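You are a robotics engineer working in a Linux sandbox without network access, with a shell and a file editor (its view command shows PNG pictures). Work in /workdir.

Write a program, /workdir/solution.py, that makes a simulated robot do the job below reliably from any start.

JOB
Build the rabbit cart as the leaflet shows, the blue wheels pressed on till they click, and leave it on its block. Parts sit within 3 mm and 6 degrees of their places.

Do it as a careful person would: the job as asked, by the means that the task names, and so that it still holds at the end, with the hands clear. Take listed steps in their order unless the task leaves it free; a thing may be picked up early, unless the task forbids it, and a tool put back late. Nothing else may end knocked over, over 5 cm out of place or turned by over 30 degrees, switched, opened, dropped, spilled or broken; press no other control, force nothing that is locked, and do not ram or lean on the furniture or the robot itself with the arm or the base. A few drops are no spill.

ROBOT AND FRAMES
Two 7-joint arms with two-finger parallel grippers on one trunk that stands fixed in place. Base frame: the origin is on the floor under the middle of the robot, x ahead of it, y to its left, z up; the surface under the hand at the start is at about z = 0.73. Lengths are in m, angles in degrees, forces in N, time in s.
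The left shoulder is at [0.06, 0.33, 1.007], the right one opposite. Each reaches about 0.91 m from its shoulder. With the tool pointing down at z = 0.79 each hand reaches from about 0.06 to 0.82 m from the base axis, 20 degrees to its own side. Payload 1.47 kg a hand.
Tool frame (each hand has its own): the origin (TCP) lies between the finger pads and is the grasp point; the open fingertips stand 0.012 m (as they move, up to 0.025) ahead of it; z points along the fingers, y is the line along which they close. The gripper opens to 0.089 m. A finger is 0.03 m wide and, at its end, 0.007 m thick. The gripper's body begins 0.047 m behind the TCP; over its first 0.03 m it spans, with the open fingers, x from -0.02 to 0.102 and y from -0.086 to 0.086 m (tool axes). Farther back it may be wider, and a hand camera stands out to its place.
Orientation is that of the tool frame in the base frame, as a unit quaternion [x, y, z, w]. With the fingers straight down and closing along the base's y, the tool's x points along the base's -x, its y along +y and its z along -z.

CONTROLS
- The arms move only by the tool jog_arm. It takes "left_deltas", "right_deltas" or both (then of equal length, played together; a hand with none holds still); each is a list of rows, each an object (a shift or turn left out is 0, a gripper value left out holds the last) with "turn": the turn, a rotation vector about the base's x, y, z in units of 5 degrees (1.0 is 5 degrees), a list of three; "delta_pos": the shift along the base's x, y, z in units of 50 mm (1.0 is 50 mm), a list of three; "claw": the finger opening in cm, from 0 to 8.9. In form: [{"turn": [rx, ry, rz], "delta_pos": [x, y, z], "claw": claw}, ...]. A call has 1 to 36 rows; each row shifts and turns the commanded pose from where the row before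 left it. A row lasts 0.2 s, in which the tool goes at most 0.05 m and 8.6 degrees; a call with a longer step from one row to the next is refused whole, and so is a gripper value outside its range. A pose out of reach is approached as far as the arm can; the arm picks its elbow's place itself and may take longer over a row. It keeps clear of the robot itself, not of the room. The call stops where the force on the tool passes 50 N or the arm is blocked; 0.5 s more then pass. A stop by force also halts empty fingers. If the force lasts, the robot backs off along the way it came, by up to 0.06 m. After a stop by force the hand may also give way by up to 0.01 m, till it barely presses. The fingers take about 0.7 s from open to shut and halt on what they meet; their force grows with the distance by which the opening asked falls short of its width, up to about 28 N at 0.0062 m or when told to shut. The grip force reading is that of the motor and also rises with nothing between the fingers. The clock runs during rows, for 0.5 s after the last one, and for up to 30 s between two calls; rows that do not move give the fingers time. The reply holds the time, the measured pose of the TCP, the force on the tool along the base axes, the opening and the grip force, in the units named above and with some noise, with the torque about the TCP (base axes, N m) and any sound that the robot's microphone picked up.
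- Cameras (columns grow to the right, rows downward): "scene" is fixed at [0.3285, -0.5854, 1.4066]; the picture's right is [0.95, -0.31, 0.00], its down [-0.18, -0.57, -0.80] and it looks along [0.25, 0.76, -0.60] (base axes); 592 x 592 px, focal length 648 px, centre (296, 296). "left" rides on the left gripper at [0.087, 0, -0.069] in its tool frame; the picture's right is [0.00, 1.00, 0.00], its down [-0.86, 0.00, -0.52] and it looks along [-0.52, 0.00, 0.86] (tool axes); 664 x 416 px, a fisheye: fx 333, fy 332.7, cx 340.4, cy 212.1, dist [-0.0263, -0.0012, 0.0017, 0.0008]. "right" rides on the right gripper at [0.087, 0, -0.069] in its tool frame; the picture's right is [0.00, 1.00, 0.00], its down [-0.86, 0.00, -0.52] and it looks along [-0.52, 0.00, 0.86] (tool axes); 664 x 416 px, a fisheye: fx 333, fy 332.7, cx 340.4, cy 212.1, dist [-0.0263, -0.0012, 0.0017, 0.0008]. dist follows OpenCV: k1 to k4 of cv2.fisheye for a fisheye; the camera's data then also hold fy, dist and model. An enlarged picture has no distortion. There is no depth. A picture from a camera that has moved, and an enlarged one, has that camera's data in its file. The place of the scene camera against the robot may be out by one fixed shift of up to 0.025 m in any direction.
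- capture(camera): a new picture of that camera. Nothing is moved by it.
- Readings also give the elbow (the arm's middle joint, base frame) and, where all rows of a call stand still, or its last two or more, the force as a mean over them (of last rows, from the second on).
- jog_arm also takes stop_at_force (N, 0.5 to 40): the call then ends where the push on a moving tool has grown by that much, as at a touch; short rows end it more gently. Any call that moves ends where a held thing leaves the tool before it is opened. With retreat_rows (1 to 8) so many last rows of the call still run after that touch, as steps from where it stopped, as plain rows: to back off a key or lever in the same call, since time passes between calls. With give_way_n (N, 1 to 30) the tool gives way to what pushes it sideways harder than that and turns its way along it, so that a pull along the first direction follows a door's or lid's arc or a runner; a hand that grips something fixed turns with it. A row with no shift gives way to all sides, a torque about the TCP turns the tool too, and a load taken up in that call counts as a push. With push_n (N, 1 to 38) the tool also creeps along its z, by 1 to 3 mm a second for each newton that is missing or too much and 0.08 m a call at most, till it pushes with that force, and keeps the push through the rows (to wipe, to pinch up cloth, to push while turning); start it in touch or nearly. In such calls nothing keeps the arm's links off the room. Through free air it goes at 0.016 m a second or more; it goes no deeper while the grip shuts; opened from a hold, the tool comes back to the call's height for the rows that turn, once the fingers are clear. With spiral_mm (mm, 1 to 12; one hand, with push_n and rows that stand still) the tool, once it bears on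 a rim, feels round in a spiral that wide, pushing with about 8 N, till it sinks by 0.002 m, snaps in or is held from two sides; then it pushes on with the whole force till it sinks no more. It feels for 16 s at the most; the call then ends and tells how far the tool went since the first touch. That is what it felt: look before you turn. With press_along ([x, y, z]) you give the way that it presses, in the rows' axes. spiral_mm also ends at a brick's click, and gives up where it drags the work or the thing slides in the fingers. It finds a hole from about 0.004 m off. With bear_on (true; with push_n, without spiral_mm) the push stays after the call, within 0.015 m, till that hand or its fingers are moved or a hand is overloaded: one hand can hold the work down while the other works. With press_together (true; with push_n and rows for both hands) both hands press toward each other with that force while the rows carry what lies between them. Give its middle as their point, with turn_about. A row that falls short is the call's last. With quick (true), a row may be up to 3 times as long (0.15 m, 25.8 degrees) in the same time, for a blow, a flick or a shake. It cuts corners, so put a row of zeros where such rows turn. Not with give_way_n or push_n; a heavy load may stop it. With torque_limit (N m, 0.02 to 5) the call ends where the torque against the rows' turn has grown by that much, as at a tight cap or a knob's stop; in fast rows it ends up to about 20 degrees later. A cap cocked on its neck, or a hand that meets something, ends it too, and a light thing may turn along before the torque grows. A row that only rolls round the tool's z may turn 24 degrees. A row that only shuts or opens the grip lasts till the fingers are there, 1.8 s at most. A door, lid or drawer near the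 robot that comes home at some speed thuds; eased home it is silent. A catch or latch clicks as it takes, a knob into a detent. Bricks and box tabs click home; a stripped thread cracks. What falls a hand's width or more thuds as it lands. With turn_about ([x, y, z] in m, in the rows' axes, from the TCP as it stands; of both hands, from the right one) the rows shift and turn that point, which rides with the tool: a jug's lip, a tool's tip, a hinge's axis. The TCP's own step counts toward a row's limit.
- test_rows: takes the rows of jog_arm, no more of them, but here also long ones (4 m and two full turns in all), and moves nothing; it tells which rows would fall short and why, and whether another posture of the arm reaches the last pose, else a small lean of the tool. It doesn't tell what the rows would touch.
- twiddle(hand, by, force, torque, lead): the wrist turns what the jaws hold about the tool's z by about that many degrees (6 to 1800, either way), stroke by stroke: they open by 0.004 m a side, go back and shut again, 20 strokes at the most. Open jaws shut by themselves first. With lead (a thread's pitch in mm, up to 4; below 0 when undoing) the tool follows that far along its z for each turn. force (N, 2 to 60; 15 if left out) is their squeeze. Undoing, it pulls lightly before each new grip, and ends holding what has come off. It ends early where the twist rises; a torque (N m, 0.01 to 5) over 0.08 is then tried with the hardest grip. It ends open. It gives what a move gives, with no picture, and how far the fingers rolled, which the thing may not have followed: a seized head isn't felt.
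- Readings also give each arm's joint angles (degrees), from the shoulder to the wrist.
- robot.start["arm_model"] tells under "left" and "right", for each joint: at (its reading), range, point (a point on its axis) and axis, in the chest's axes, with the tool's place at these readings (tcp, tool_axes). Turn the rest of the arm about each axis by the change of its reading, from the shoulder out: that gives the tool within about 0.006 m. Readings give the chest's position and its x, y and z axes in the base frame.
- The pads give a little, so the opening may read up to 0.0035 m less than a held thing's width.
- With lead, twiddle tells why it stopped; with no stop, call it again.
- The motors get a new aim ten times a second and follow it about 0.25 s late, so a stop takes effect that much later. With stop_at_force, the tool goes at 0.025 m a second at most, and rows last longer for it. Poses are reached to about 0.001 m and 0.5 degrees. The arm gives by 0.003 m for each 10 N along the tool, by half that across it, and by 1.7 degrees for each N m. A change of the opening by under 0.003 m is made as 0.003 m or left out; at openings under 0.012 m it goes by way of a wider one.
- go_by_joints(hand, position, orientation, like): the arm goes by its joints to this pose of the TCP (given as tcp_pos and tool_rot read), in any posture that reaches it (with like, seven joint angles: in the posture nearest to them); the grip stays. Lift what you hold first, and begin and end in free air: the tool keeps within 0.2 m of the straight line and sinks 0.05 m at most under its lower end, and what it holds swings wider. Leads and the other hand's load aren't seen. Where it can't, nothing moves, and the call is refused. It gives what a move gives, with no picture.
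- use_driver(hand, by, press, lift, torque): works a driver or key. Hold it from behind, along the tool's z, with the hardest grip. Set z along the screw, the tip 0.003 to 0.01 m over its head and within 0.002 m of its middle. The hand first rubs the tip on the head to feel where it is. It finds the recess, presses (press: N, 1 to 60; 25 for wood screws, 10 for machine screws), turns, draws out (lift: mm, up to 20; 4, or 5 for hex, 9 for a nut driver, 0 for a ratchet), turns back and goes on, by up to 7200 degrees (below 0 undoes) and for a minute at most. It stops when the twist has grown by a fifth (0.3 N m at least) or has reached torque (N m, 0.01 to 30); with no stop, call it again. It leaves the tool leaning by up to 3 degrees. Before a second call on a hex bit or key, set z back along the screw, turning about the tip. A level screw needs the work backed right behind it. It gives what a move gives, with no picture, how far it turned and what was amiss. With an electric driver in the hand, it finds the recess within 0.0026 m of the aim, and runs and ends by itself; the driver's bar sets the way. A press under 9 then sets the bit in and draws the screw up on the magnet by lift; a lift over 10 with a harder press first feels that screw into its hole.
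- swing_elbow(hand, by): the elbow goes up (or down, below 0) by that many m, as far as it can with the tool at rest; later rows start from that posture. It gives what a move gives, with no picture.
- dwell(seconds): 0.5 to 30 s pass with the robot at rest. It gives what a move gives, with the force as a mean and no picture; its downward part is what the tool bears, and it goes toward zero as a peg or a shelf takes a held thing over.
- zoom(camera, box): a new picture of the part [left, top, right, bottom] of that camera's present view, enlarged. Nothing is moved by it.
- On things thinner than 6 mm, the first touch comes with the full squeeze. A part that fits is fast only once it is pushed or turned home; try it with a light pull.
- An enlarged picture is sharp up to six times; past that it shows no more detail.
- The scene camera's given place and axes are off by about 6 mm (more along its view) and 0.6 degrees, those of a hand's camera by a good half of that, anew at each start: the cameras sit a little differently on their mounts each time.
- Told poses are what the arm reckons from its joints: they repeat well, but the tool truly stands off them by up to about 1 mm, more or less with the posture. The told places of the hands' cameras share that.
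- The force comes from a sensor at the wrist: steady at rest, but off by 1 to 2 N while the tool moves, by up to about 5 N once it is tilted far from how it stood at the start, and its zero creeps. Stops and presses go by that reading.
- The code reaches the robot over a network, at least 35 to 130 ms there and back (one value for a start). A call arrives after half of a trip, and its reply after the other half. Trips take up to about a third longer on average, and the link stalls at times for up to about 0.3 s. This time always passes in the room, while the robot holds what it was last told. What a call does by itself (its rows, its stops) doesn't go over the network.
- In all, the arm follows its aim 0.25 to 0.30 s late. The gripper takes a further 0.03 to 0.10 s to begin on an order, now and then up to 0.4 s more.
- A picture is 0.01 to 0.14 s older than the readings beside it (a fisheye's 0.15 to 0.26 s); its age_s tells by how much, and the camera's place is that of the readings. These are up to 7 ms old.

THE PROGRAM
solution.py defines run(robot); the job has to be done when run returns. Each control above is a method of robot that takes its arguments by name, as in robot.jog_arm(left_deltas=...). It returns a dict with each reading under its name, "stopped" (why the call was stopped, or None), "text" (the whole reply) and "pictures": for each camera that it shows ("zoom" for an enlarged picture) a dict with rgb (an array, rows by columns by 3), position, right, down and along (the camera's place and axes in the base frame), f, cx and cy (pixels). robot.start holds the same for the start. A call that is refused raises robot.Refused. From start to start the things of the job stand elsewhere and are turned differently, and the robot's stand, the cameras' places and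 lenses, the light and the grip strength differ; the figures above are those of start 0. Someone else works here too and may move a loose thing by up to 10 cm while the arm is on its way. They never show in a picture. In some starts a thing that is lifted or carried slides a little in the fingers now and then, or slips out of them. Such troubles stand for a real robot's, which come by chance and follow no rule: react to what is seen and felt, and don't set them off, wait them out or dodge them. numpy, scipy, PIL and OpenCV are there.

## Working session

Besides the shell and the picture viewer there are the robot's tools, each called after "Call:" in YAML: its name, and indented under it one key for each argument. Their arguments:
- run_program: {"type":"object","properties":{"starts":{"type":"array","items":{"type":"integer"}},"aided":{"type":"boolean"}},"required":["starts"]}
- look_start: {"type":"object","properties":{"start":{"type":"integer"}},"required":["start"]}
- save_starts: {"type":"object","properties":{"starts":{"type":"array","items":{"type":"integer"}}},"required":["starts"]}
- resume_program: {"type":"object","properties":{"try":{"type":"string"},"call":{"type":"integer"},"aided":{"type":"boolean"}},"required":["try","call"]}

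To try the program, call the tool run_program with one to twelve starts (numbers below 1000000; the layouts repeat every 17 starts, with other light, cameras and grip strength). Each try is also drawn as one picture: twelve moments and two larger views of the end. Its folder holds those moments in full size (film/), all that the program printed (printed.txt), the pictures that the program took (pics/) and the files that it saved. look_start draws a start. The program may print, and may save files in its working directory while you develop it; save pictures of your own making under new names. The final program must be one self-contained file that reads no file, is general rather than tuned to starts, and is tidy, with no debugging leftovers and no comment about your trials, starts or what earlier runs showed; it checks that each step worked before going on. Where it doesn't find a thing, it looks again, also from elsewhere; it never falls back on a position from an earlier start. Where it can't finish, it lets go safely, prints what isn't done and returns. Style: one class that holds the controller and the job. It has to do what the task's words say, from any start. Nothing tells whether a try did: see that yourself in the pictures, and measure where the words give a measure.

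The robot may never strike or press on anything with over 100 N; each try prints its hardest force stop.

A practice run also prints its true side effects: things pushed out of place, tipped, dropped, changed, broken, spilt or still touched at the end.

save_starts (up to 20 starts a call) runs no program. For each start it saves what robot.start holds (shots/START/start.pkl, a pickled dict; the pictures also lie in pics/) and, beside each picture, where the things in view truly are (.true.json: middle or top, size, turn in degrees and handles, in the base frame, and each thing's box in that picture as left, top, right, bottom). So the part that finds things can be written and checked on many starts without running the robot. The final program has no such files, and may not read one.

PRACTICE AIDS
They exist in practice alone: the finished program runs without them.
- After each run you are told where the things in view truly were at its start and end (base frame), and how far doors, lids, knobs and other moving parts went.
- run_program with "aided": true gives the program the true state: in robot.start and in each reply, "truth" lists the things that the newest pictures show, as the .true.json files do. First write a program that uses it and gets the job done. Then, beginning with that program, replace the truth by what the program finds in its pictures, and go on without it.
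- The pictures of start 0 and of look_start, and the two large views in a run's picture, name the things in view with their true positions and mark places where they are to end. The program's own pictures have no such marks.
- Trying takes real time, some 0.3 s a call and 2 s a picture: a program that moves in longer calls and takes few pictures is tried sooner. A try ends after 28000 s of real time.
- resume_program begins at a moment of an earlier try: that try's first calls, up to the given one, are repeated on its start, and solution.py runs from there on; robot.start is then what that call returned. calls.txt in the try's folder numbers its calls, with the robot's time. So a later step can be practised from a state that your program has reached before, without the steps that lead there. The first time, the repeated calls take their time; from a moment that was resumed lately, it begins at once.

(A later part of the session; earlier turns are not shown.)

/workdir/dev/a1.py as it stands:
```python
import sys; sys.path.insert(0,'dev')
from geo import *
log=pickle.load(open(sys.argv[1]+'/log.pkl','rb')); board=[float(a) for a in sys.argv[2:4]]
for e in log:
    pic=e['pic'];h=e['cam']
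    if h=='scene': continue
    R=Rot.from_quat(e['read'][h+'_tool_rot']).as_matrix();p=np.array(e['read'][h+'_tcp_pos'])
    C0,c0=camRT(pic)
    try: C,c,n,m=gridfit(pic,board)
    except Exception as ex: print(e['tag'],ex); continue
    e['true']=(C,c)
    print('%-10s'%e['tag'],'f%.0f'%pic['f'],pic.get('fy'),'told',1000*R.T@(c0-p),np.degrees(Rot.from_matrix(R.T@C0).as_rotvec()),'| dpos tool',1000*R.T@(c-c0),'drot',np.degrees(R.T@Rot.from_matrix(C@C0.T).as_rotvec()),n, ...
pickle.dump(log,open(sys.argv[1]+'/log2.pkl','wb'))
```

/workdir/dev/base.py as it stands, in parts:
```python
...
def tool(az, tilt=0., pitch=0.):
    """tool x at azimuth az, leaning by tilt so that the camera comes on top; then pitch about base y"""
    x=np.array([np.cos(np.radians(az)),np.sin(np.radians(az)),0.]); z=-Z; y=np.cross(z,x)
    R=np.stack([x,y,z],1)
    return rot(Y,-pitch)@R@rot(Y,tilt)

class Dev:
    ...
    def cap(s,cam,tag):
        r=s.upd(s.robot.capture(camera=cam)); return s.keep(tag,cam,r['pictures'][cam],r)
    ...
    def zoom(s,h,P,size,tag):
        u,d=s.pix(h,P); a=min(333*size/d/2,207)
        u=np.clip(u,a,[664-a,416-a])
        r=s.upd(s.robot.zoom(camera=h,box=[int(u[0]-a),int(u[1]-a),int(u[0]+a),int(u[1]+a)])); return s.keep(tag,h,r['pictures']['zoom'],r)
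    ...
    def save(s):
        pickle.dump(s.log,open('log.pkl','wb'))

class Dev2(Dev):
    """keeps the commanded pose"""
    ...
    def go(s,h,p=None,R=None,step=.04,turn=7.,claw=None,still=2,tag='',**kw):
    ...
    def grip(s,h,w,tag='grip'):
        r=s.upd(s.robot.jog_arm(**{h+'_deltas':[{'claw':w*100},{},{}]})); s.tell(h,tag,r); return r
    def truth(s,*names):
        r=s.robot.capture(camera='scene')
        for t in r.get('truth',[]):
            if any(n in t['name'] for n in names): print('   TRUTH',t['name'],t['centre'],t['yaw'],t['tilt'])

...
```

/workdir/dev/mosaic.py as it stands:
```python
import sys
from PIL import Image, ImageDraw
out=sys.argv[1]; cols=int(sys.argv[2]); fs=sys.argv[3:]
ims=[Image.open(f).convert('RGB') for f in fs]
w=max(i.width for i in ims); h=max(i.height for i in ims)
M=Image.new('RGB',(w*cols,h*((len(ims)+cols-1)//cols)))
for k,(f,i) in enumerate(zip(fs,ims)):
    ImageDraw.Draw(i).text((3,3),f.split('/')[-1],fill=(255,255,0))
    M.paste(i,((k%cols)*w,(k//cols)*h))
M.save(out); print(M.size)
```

View /workdir/pics/m1.png

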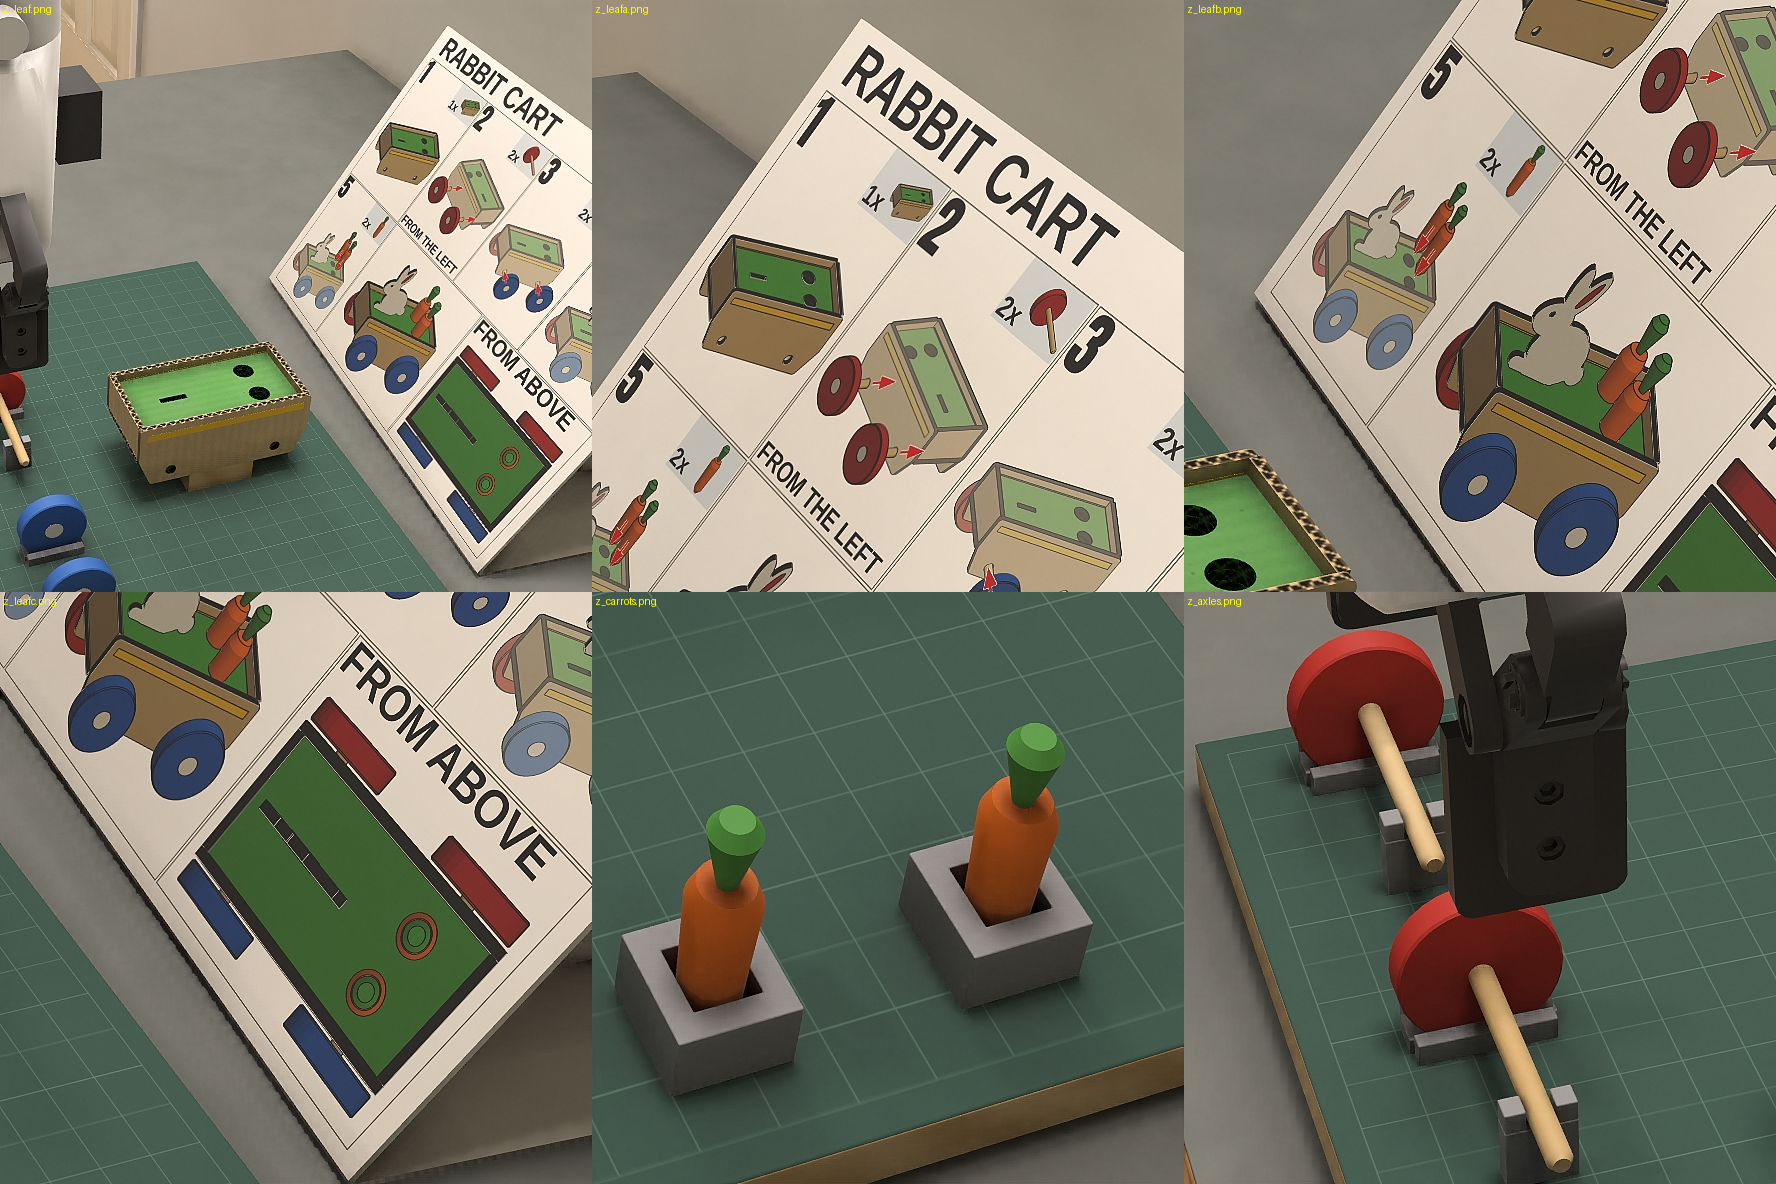

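View /workdir/pics/m2.png

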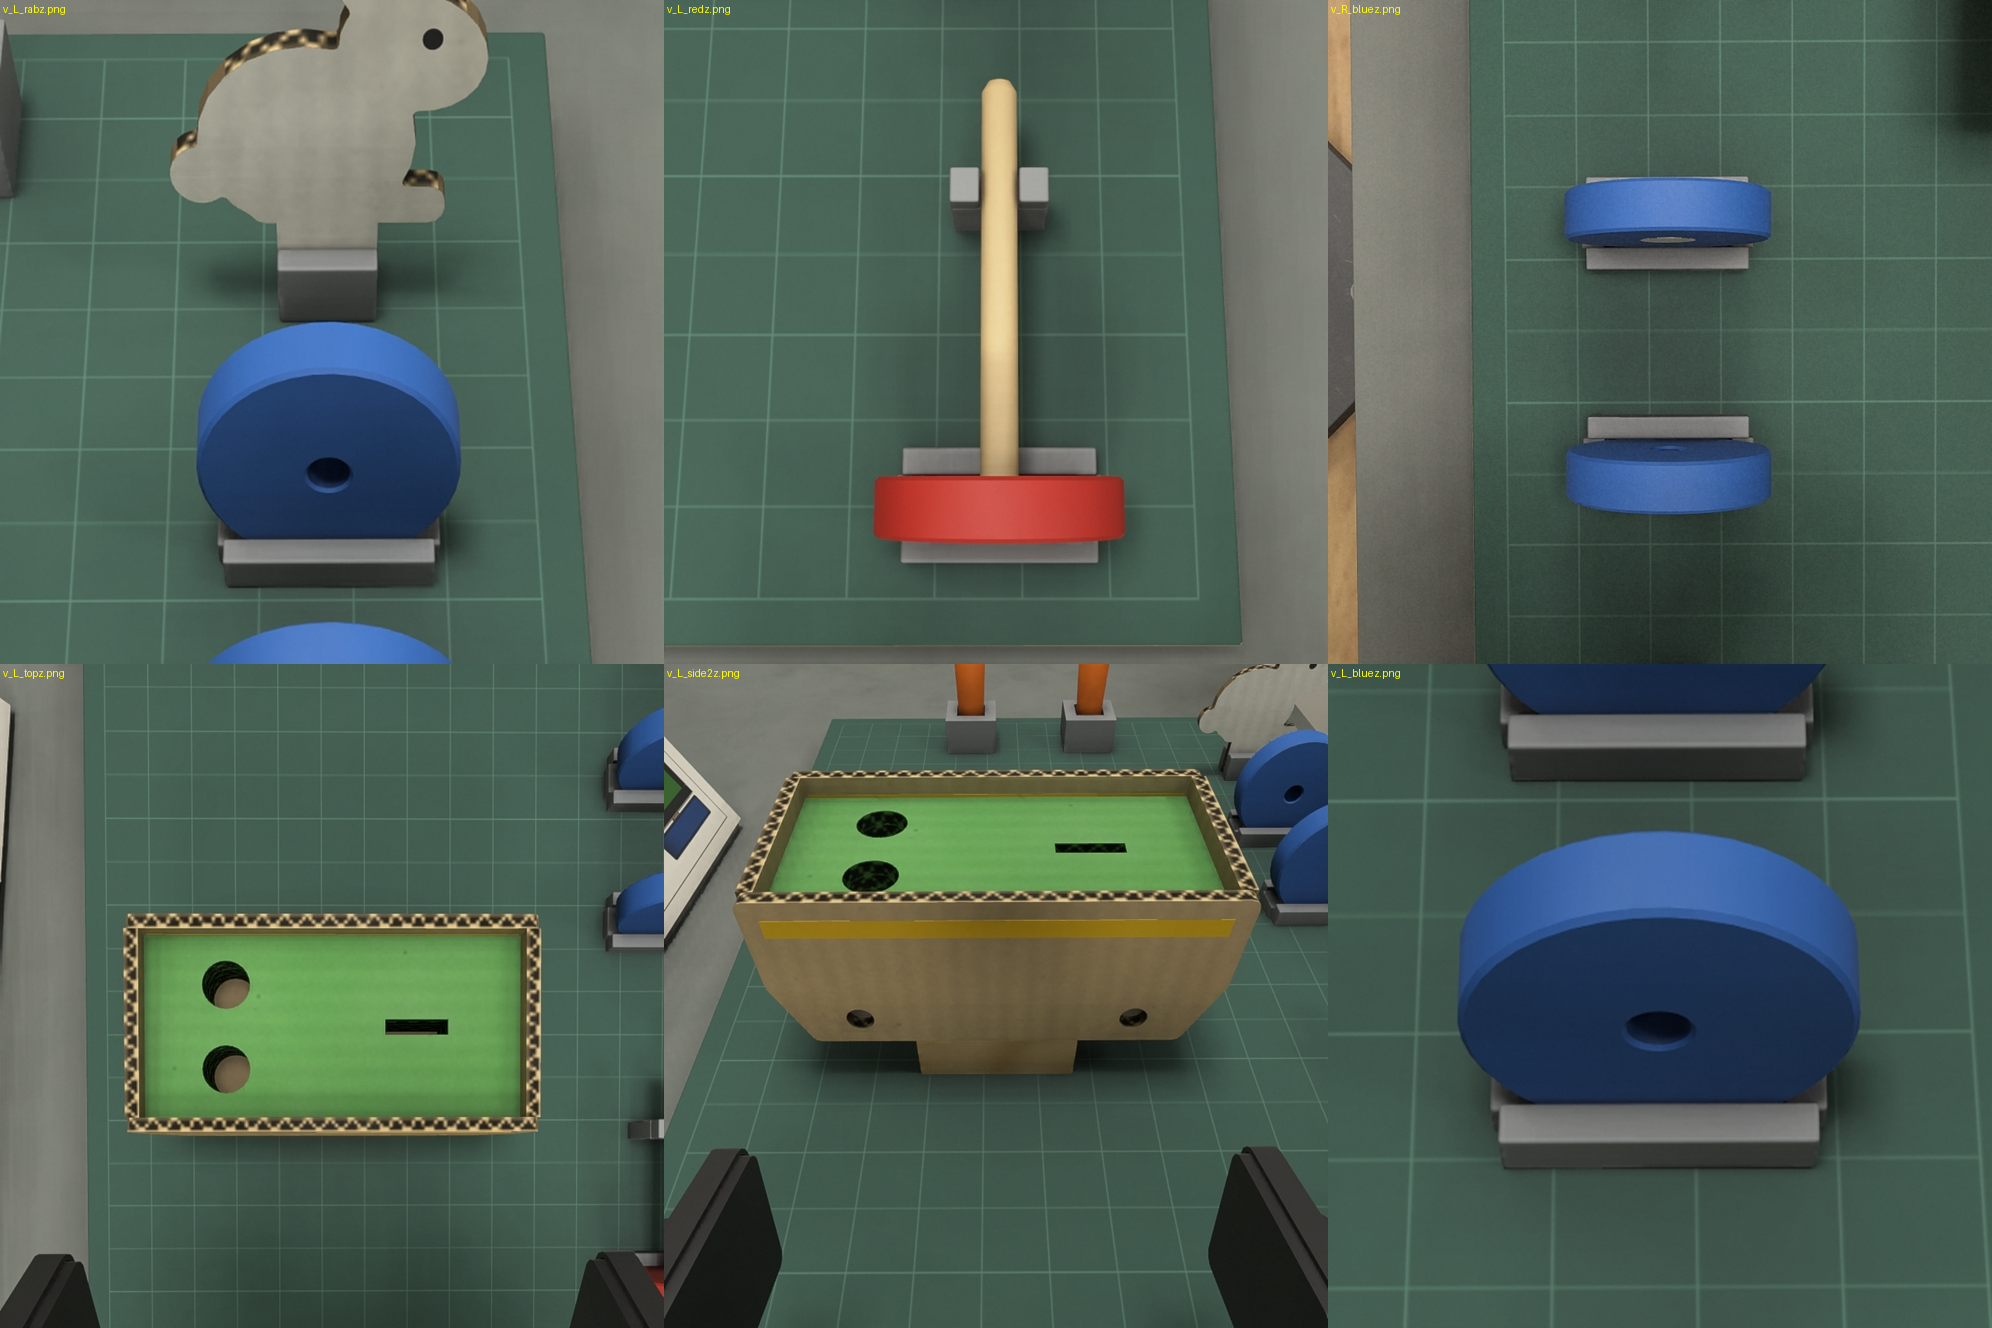

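```bash
cd /workdir; cat > dev/e9.py <<'EOF'
def run(robot):
    d=Dev2(robot)
    try:
        B=np.array([.66,.05,0])
        Rb=B+[-.149,-.195,.795]; C1=B+[-.06,-.24,.79]; C2=B+[.015,-.24,.79]
        RR=tool(90,70)
        d.go('right',[.5,-.3,.95],tool(90,30)); d.go('right',Rb+[0,-.14,.04],RR)
        d.zoom('right',Rb,.13,'rab1'); d.zoom('right',Rb+[0,0,-.03],.06,'rab1t'); d.zoom('right',Rb+[0,.03,-.04],.25,'rab1g')
        d.go('right',C1+[0.03,-.12,.04],RR)
        d.zoom('right',C1,.11,'car1'); d.zoom('right',C1+[.03,.03,-.04],.25,'car1g')
        d.go('right',C1+[0.0,-.12,.14],tool(90,20))
        RD=tool(180)
        d.go('right',Rb+[0,0,.15],RD,claw=.03); d.zoom('right',Rb,.13,'rab2');d.zoom('right',Rb+[0,0,-.04],.25,'rab2g')
        P=B+[-.15,-.195,.812]
        d.go('right',P+[0,0,.06]); d.zoom('right',Rb,.13,'rab3')
        d.go('right',P,step=.015,stop_at_force=5); d.zoom('right',Rb,.13,'rab4'); d.grip('right',0)
        d.go('right',P+[0,0,.03],step=.01);d.go('right',P+[0,0,.10],step=.02); d.zoom('right',Rb+[0,0,.1],.13,'rab5'); d.cap('right','rab5c'); d.truth('rabbit')
        P=B+[-.03,0,.812+.05]
        d.go('right',P+[0,0,.05])
        d.go('left',B+[-.03,.16,.86],tool(-90,65))
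        d.go('right',P+[0,0,.028],step=.01)
        S=B+[-.03,0,.82]
        d.zoom('left',S+[0,0,.03],.14,'Lr1'); d.zoom('left',S,.05,'Lr1z'); d.zoom('left',S+[0,0,-.03],.3,'Lr1g'); d.zoom('right',S,.06,'Rr1'); d.zoom('right',S,.2,'Rr1g')
        d.go('right',P+[0,0,.012],step=.002,stop_at_force=3); d.zoom('left',S,.05,'Lr2z'); d.truth('rabbit','body')
        d.go('right',P+[0,0,-.003],step=.002,stop_at_force=6); d.zoom('left',S,.05,'Lr3z'); d.truth('rabbit','body')
    finally:
        d.save()
EOF
cat dev/base.py dev/e9.py > solution.py
```

```text
(no output)
```

Call:
run_program:
  starts: [0]
  aided: true

```text
start 0: the program ran to its end; ended at 46 s after 36 calls; force stops 0; side effects: cart rabbit is still touched; picture: runs/011_start0/film.png
truly, at the start (base frame, m): red wheel axle middle [0.51, 0.255, 0.775], turned 90.0 degrees; wooden carrot middle [0.6, -0.19, 0.787], turned -90.0 degrees; red wheel axle middle [0.51, 0.11, 0.775], turned 90.0 degrees; wooden carrot middle [0.675, -0.19, 0.787], turned -90.0 degrees; rabbit driver middle [0.511, -0.145, 0.796], turned -90.0 degrees; blue wheel middle [0.51, -0.011, 0.775], turned -64.0 degrees; blue wheel middle [0.51, -0.076, 0.775], turned -64.0 degrees; cart body middle [0.66, 0.05, 0.798], turned -90.0 degrees; cart board middle [0.615, 0.05, 0.757], turned -90.0 degrees
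truly, at the end (base frame, m): red wheel axle middle [0.51, 0.255, 0.775], turned 90.0 degrees; wooden carrot middle [0.6, -0.19, 0.787], turned -90.0 degrees; red wheel axle middle [0.51, 0.11, 0.775], turned 90.0 degrees; wooden carrot middle [0.675, -0.19, 0.787], turned -90.0 degrees; rabbit driver middle [0.632, 0.051, 0.846], turned -90.0 degrees; blue wheel middle [0.51, -0.011, 0.775], turned -64.0 degrees; blue wheel middle [0.51, -0.076, 0.775], turned -64.0 degrees; cart body middle [0.66, 0.05, 0.798], turned -90.0 degrees; cart board middle [0.615, 0.05, 0.757], turned -90.0 degrees; cart leaflet middle [0.926, 0.081, 0.863], turned -94.0 degrees
 r t 3.8 [ 0.4995 -0.2999  0.9502] e [-0.5  0.1  0.2] [-0.1  0.3 -0.3] F [-1.1, 0.0, 0.2] w 0.0888 0.0  
 r t 6.0 [ 0.5103 -0.2847  0.8353] e [-0.7  0.3  0.3] [-0.1 -0.3  0.1] F [-1.8, -0.4, 0.6] w 0.0888 0.1  
 r t 9.2 [ 0.6293 -0.3097  0.8305] e [-0.7  0.3  0.5] [-0.   0.2  0.2] F [-1.8, -0.4, 0.5] w 0.0888 0.1  
 r t 12.8 [ 0.5995 -0.3096  0.9308] e [-0.5  0.4  0.8] [ 0.1 -0.  -0.3] F [-0.5, -0.1, -0.1] w 0.0888 0.1  
 r t 16.7 [ 0.5098 -0.1444  0.946 ] e [-1.2  0.6  1. ] [-0.  -0.1 -0.1] F [-0.1, -0.2, -0.1] w 0.0297 0.1  
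 r t 19.2 [ 0.5082 -0.1447  0.8726] e [-1.8  0.3  0.6] [-0.  -0.1 -0.1] F [0.0, 0.1, -0.4] w 0.0297 0.1  
 r t 23.1 [ 0.5087 -0.1446  0.8123] e [-1.3  0.4  0.3] [-0.  -0.1 -0.1] F [-0.3, 0.2, 0.1] w 0.0297 0.1  
grip r t 25.1 [ 0.5087 -0.1446  0.8125] e [-1.3  0.4  0.5] [-0.  -0.1 -0.1] F [-0.1, 0.1, 0.1] w 0.0051 26.5  
 r t 27.0 [ 0.5083 -0.1448  0.8425] e [-1.7  0.2  0.5] [-0.  -0.1 -0.1] F [0.1, -0.1, -0.1] w 0.0048 26.7  
 r t 28.8 [ 0.5082 -0.1448  0.9127] e [-1.8  0.2  0.7] [-0.  -0.1 -0.1] F [0.1, 0.1, 0.0] w 0.0048 26.6  
   TRUTH rabbit driver [0.51, -0.145, 0.896] -90.0 0
 r t 31.8 [0.6279 0.0503 0.9125] e [-2.1  0.3  0.5] [-0.  -0.1 -0.1] F [-0.1, 0.0, -0.2] w 0.0048 27.1  
 l t 36.0 [0.6301 0.211  0.8601] e [0.1 1.  0.1] [-0.1  0.2 -0.1] F [3.7, -4.6, 0.0] w 0.0888 0.1  
 r t 37.6 [0.6287 0.05   0.8905] e [-1.3  0.   0.5] [-0.  -0.1 -0.1] F [-0.2, -0.1, -0.1] w 0.0048 26.6  
 r t 41.9 [0.6287 0.0499 0.8827] e [-1.3 -0.1  8.7] [-0.  -0.1 -0.1] F [-0.1, 0.1, -0.2] w 0.0048 27.2 stopped in row 7 (right hand): the force on the tool changed by as much as was asked; the commanded pose now lies on the row's line, as far along as the tool got {'stopped in row 7 (right hand)': "the force on the tool changed by as much as was asked; the commanded pose now lies on the row's line, as far along as the tool got"}
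   TRUTH rabbit driver [0.631, 0.05, 0.866] -90.0 0
   TRUTH cart body [0.66, 0.05, 0.798] -90.0 0
 r t 45.7 [0.6293 0.0506 0.8625] e [-0.7  0.6  3.5] [0. 0. 0.] F [-0.2, 0.0, 1.2] w 0.0048 26.9 stopped in row 13 (right hand): the force on the tool changed by as much as was asked; the commanded pose now lies on the row's line, as far along as the tool got {'stopped in row 13 (right hand)': "the force on the tool changed by as much as was asked; the commanded pose now lies on the row's line, as far along as the tool got"}
   TRUTH rabbit driver [0.632, 0.051, 0.846] -90.0 0
   TRUTH cart body [0.66, 0.05, 0.798] -90.0 0
```

```bash
cd /workdir; R=runs/011_start0; python3 dev/mosaic.py pics/m1.png 3 $R/v_rab1.png $R/v_rab1t.png $R/v_car1.png $R/v_rab2.png $R/v_rab4.png $R/v_rab5.png;  python3 dev/mosaic.py pics/m2.png 3 $R/v_Lr1.png $R/v_Lr1z.png $R/v_Rr1.png $R/v_Rr1g.png $R/v_Lr2z.png $R/v_Lr3z.png; python3 dev/a1.py $R .615 .05
```

```text
(1992, 1328)
(1992, 1328)
rab1       f1026 None told [ 86.56  -0.17 -69.59] [-24.22 -24.4   87.6 ] | dpos tool [ 4.54 -1.35 -5.93] drot [-0.22 -0.47  0.02] 479 0.05
rab1t      f2477 None told [ 86.59  -0.27 -69.49] [-24.22 -24.42  87.6 ] | dpos tool [ 5.33 -1.27 -5.47] drot [-0.21 -0.65  0.06] 46 0.12
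rab1g      f574 None told [ 86.69  -0.27 -69.53] [-24.23 -24.42  87.59] | dpos tool [ 4.65 -1.33 -5.77] drot [-0.21 -0.49  0.03] 827 0.05
car1       f1159 None told [ 86.32  -0.21 -69.48] [-24.28 -24.31  87.59] | dpos tool [ 4.75 -1.5  -5.57] drot [-0.2  -0.5   0.03] 435 0.07
car1g      f545 None told [ 86.32  -0.41 -69.48] [-24.28 -24.31  87.59] | dpos tool [ 4.72 -1.6  -5.66] drot [-0.23 -0.5   0.02] 947 0.05
rab2       f1095 None told [ 87.06   0.13 -69.07] [-24.45 -24.29  87.52] | dpos tool [ 3.91 -1.96 -5.78] drot [-0.02 -0.45  0.15] 353 0.15
rab2g      f557 None told [ 86.96   0.13 -68.97] [-24.44 -24.29  87.54] | dpos tool [ 3.99 -1.9  -5.78] drot [-0.   -0.46  0.18] 700 0.11
rab3       f783 None told [ 86.96   0.23 -69.37] [-24.35 -24.25  87.56] | dpos tool [ 3.83 -1.86 -5.72] drot [-0.01 -0.47  0.17] 411 0.11
rab4       f478 None told [ 87.16  -0.07 -69.37] [-24.41 -24.3   87.53] | dpos tool [ 3.8  -1.66 -5.82] drot [-0.02 -0.46  0.18] 408 0.11
rab5       f480 None told [ 87.06   0.03 -68.87] [-24.43 -24.31  87.53] | dpos tool [ 3.92 -1.72 -6.17] drot [-0.01 -0.44  0.19] 663 0.1
rab5c      f333 332.7 told [ 87.16   0.03 -68.77] [-24.42 -24.31  87.53] | dpos tool [ 3.73 -1.11 -6.11] drot [ 0.05 -0.47  0.21] 749 0.2
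Lr1        f847 None told [ 86.8  -0.3 -70.4] [-24.41 -24.46  87.47] | dpos tool [-2.05 -0.04 -4.18] drot [-0.2   0.14  0.25] 389 0.03
Lr1z       f2477 None told [ 86.84  -0.3  -70.31] [-24.41 -24.46  87.48] | dpos tool [0. 0. 0.] drot [0. 0. 0.] 0 nan
Lr1g       f407 None told [ 86.8  -0.3 -70.4] [-24.41 -24.46  87.47] | dpos tool [-1.95 -0.06 -4.13] drot [-0.19  0.14  0.26] 800 0.05
Rr1        f1780 None told [ 87.06   0.33 -69.47] [-24.42 -24.3   87.54] | dpos tool [0. 0. 0.] drot [0. 0. 0.] 0 nan
Rr1g       f390 None told [ 87.06   0.33 -69.47] [-24.41 -24.3   87.54] | dpos tool [ 3.99 -2.03 -5.8 ] drot [-0.01 -0.47  0.17] 1155 0.1
Lr2z       f2477 None told [ 86.84  -0.3  -70.31] [-24.41 -24.46  87.47] | dpos tool [0. 0. 0.] drot [0. 0. 0.] 0 nan
Lr3z       f2477 None told [ 86.84  -0.3  -70.31] [-24.41 -24.46  87.47] | dpos tool [0. 0. 0.] drot [0. 0. 0.] 0 nan
numpy/_core/fromnumeric.py:3860: RuntimeWarning: Mean of empty slice.
  return _methods._mean(a, axis=axis, dtype=dtype,
numpy/_core/_methods.py:144: RuntimeWarning: invalid value encountered in scalar divide
  ret = ret.dtype.type(ret / rcount)
```

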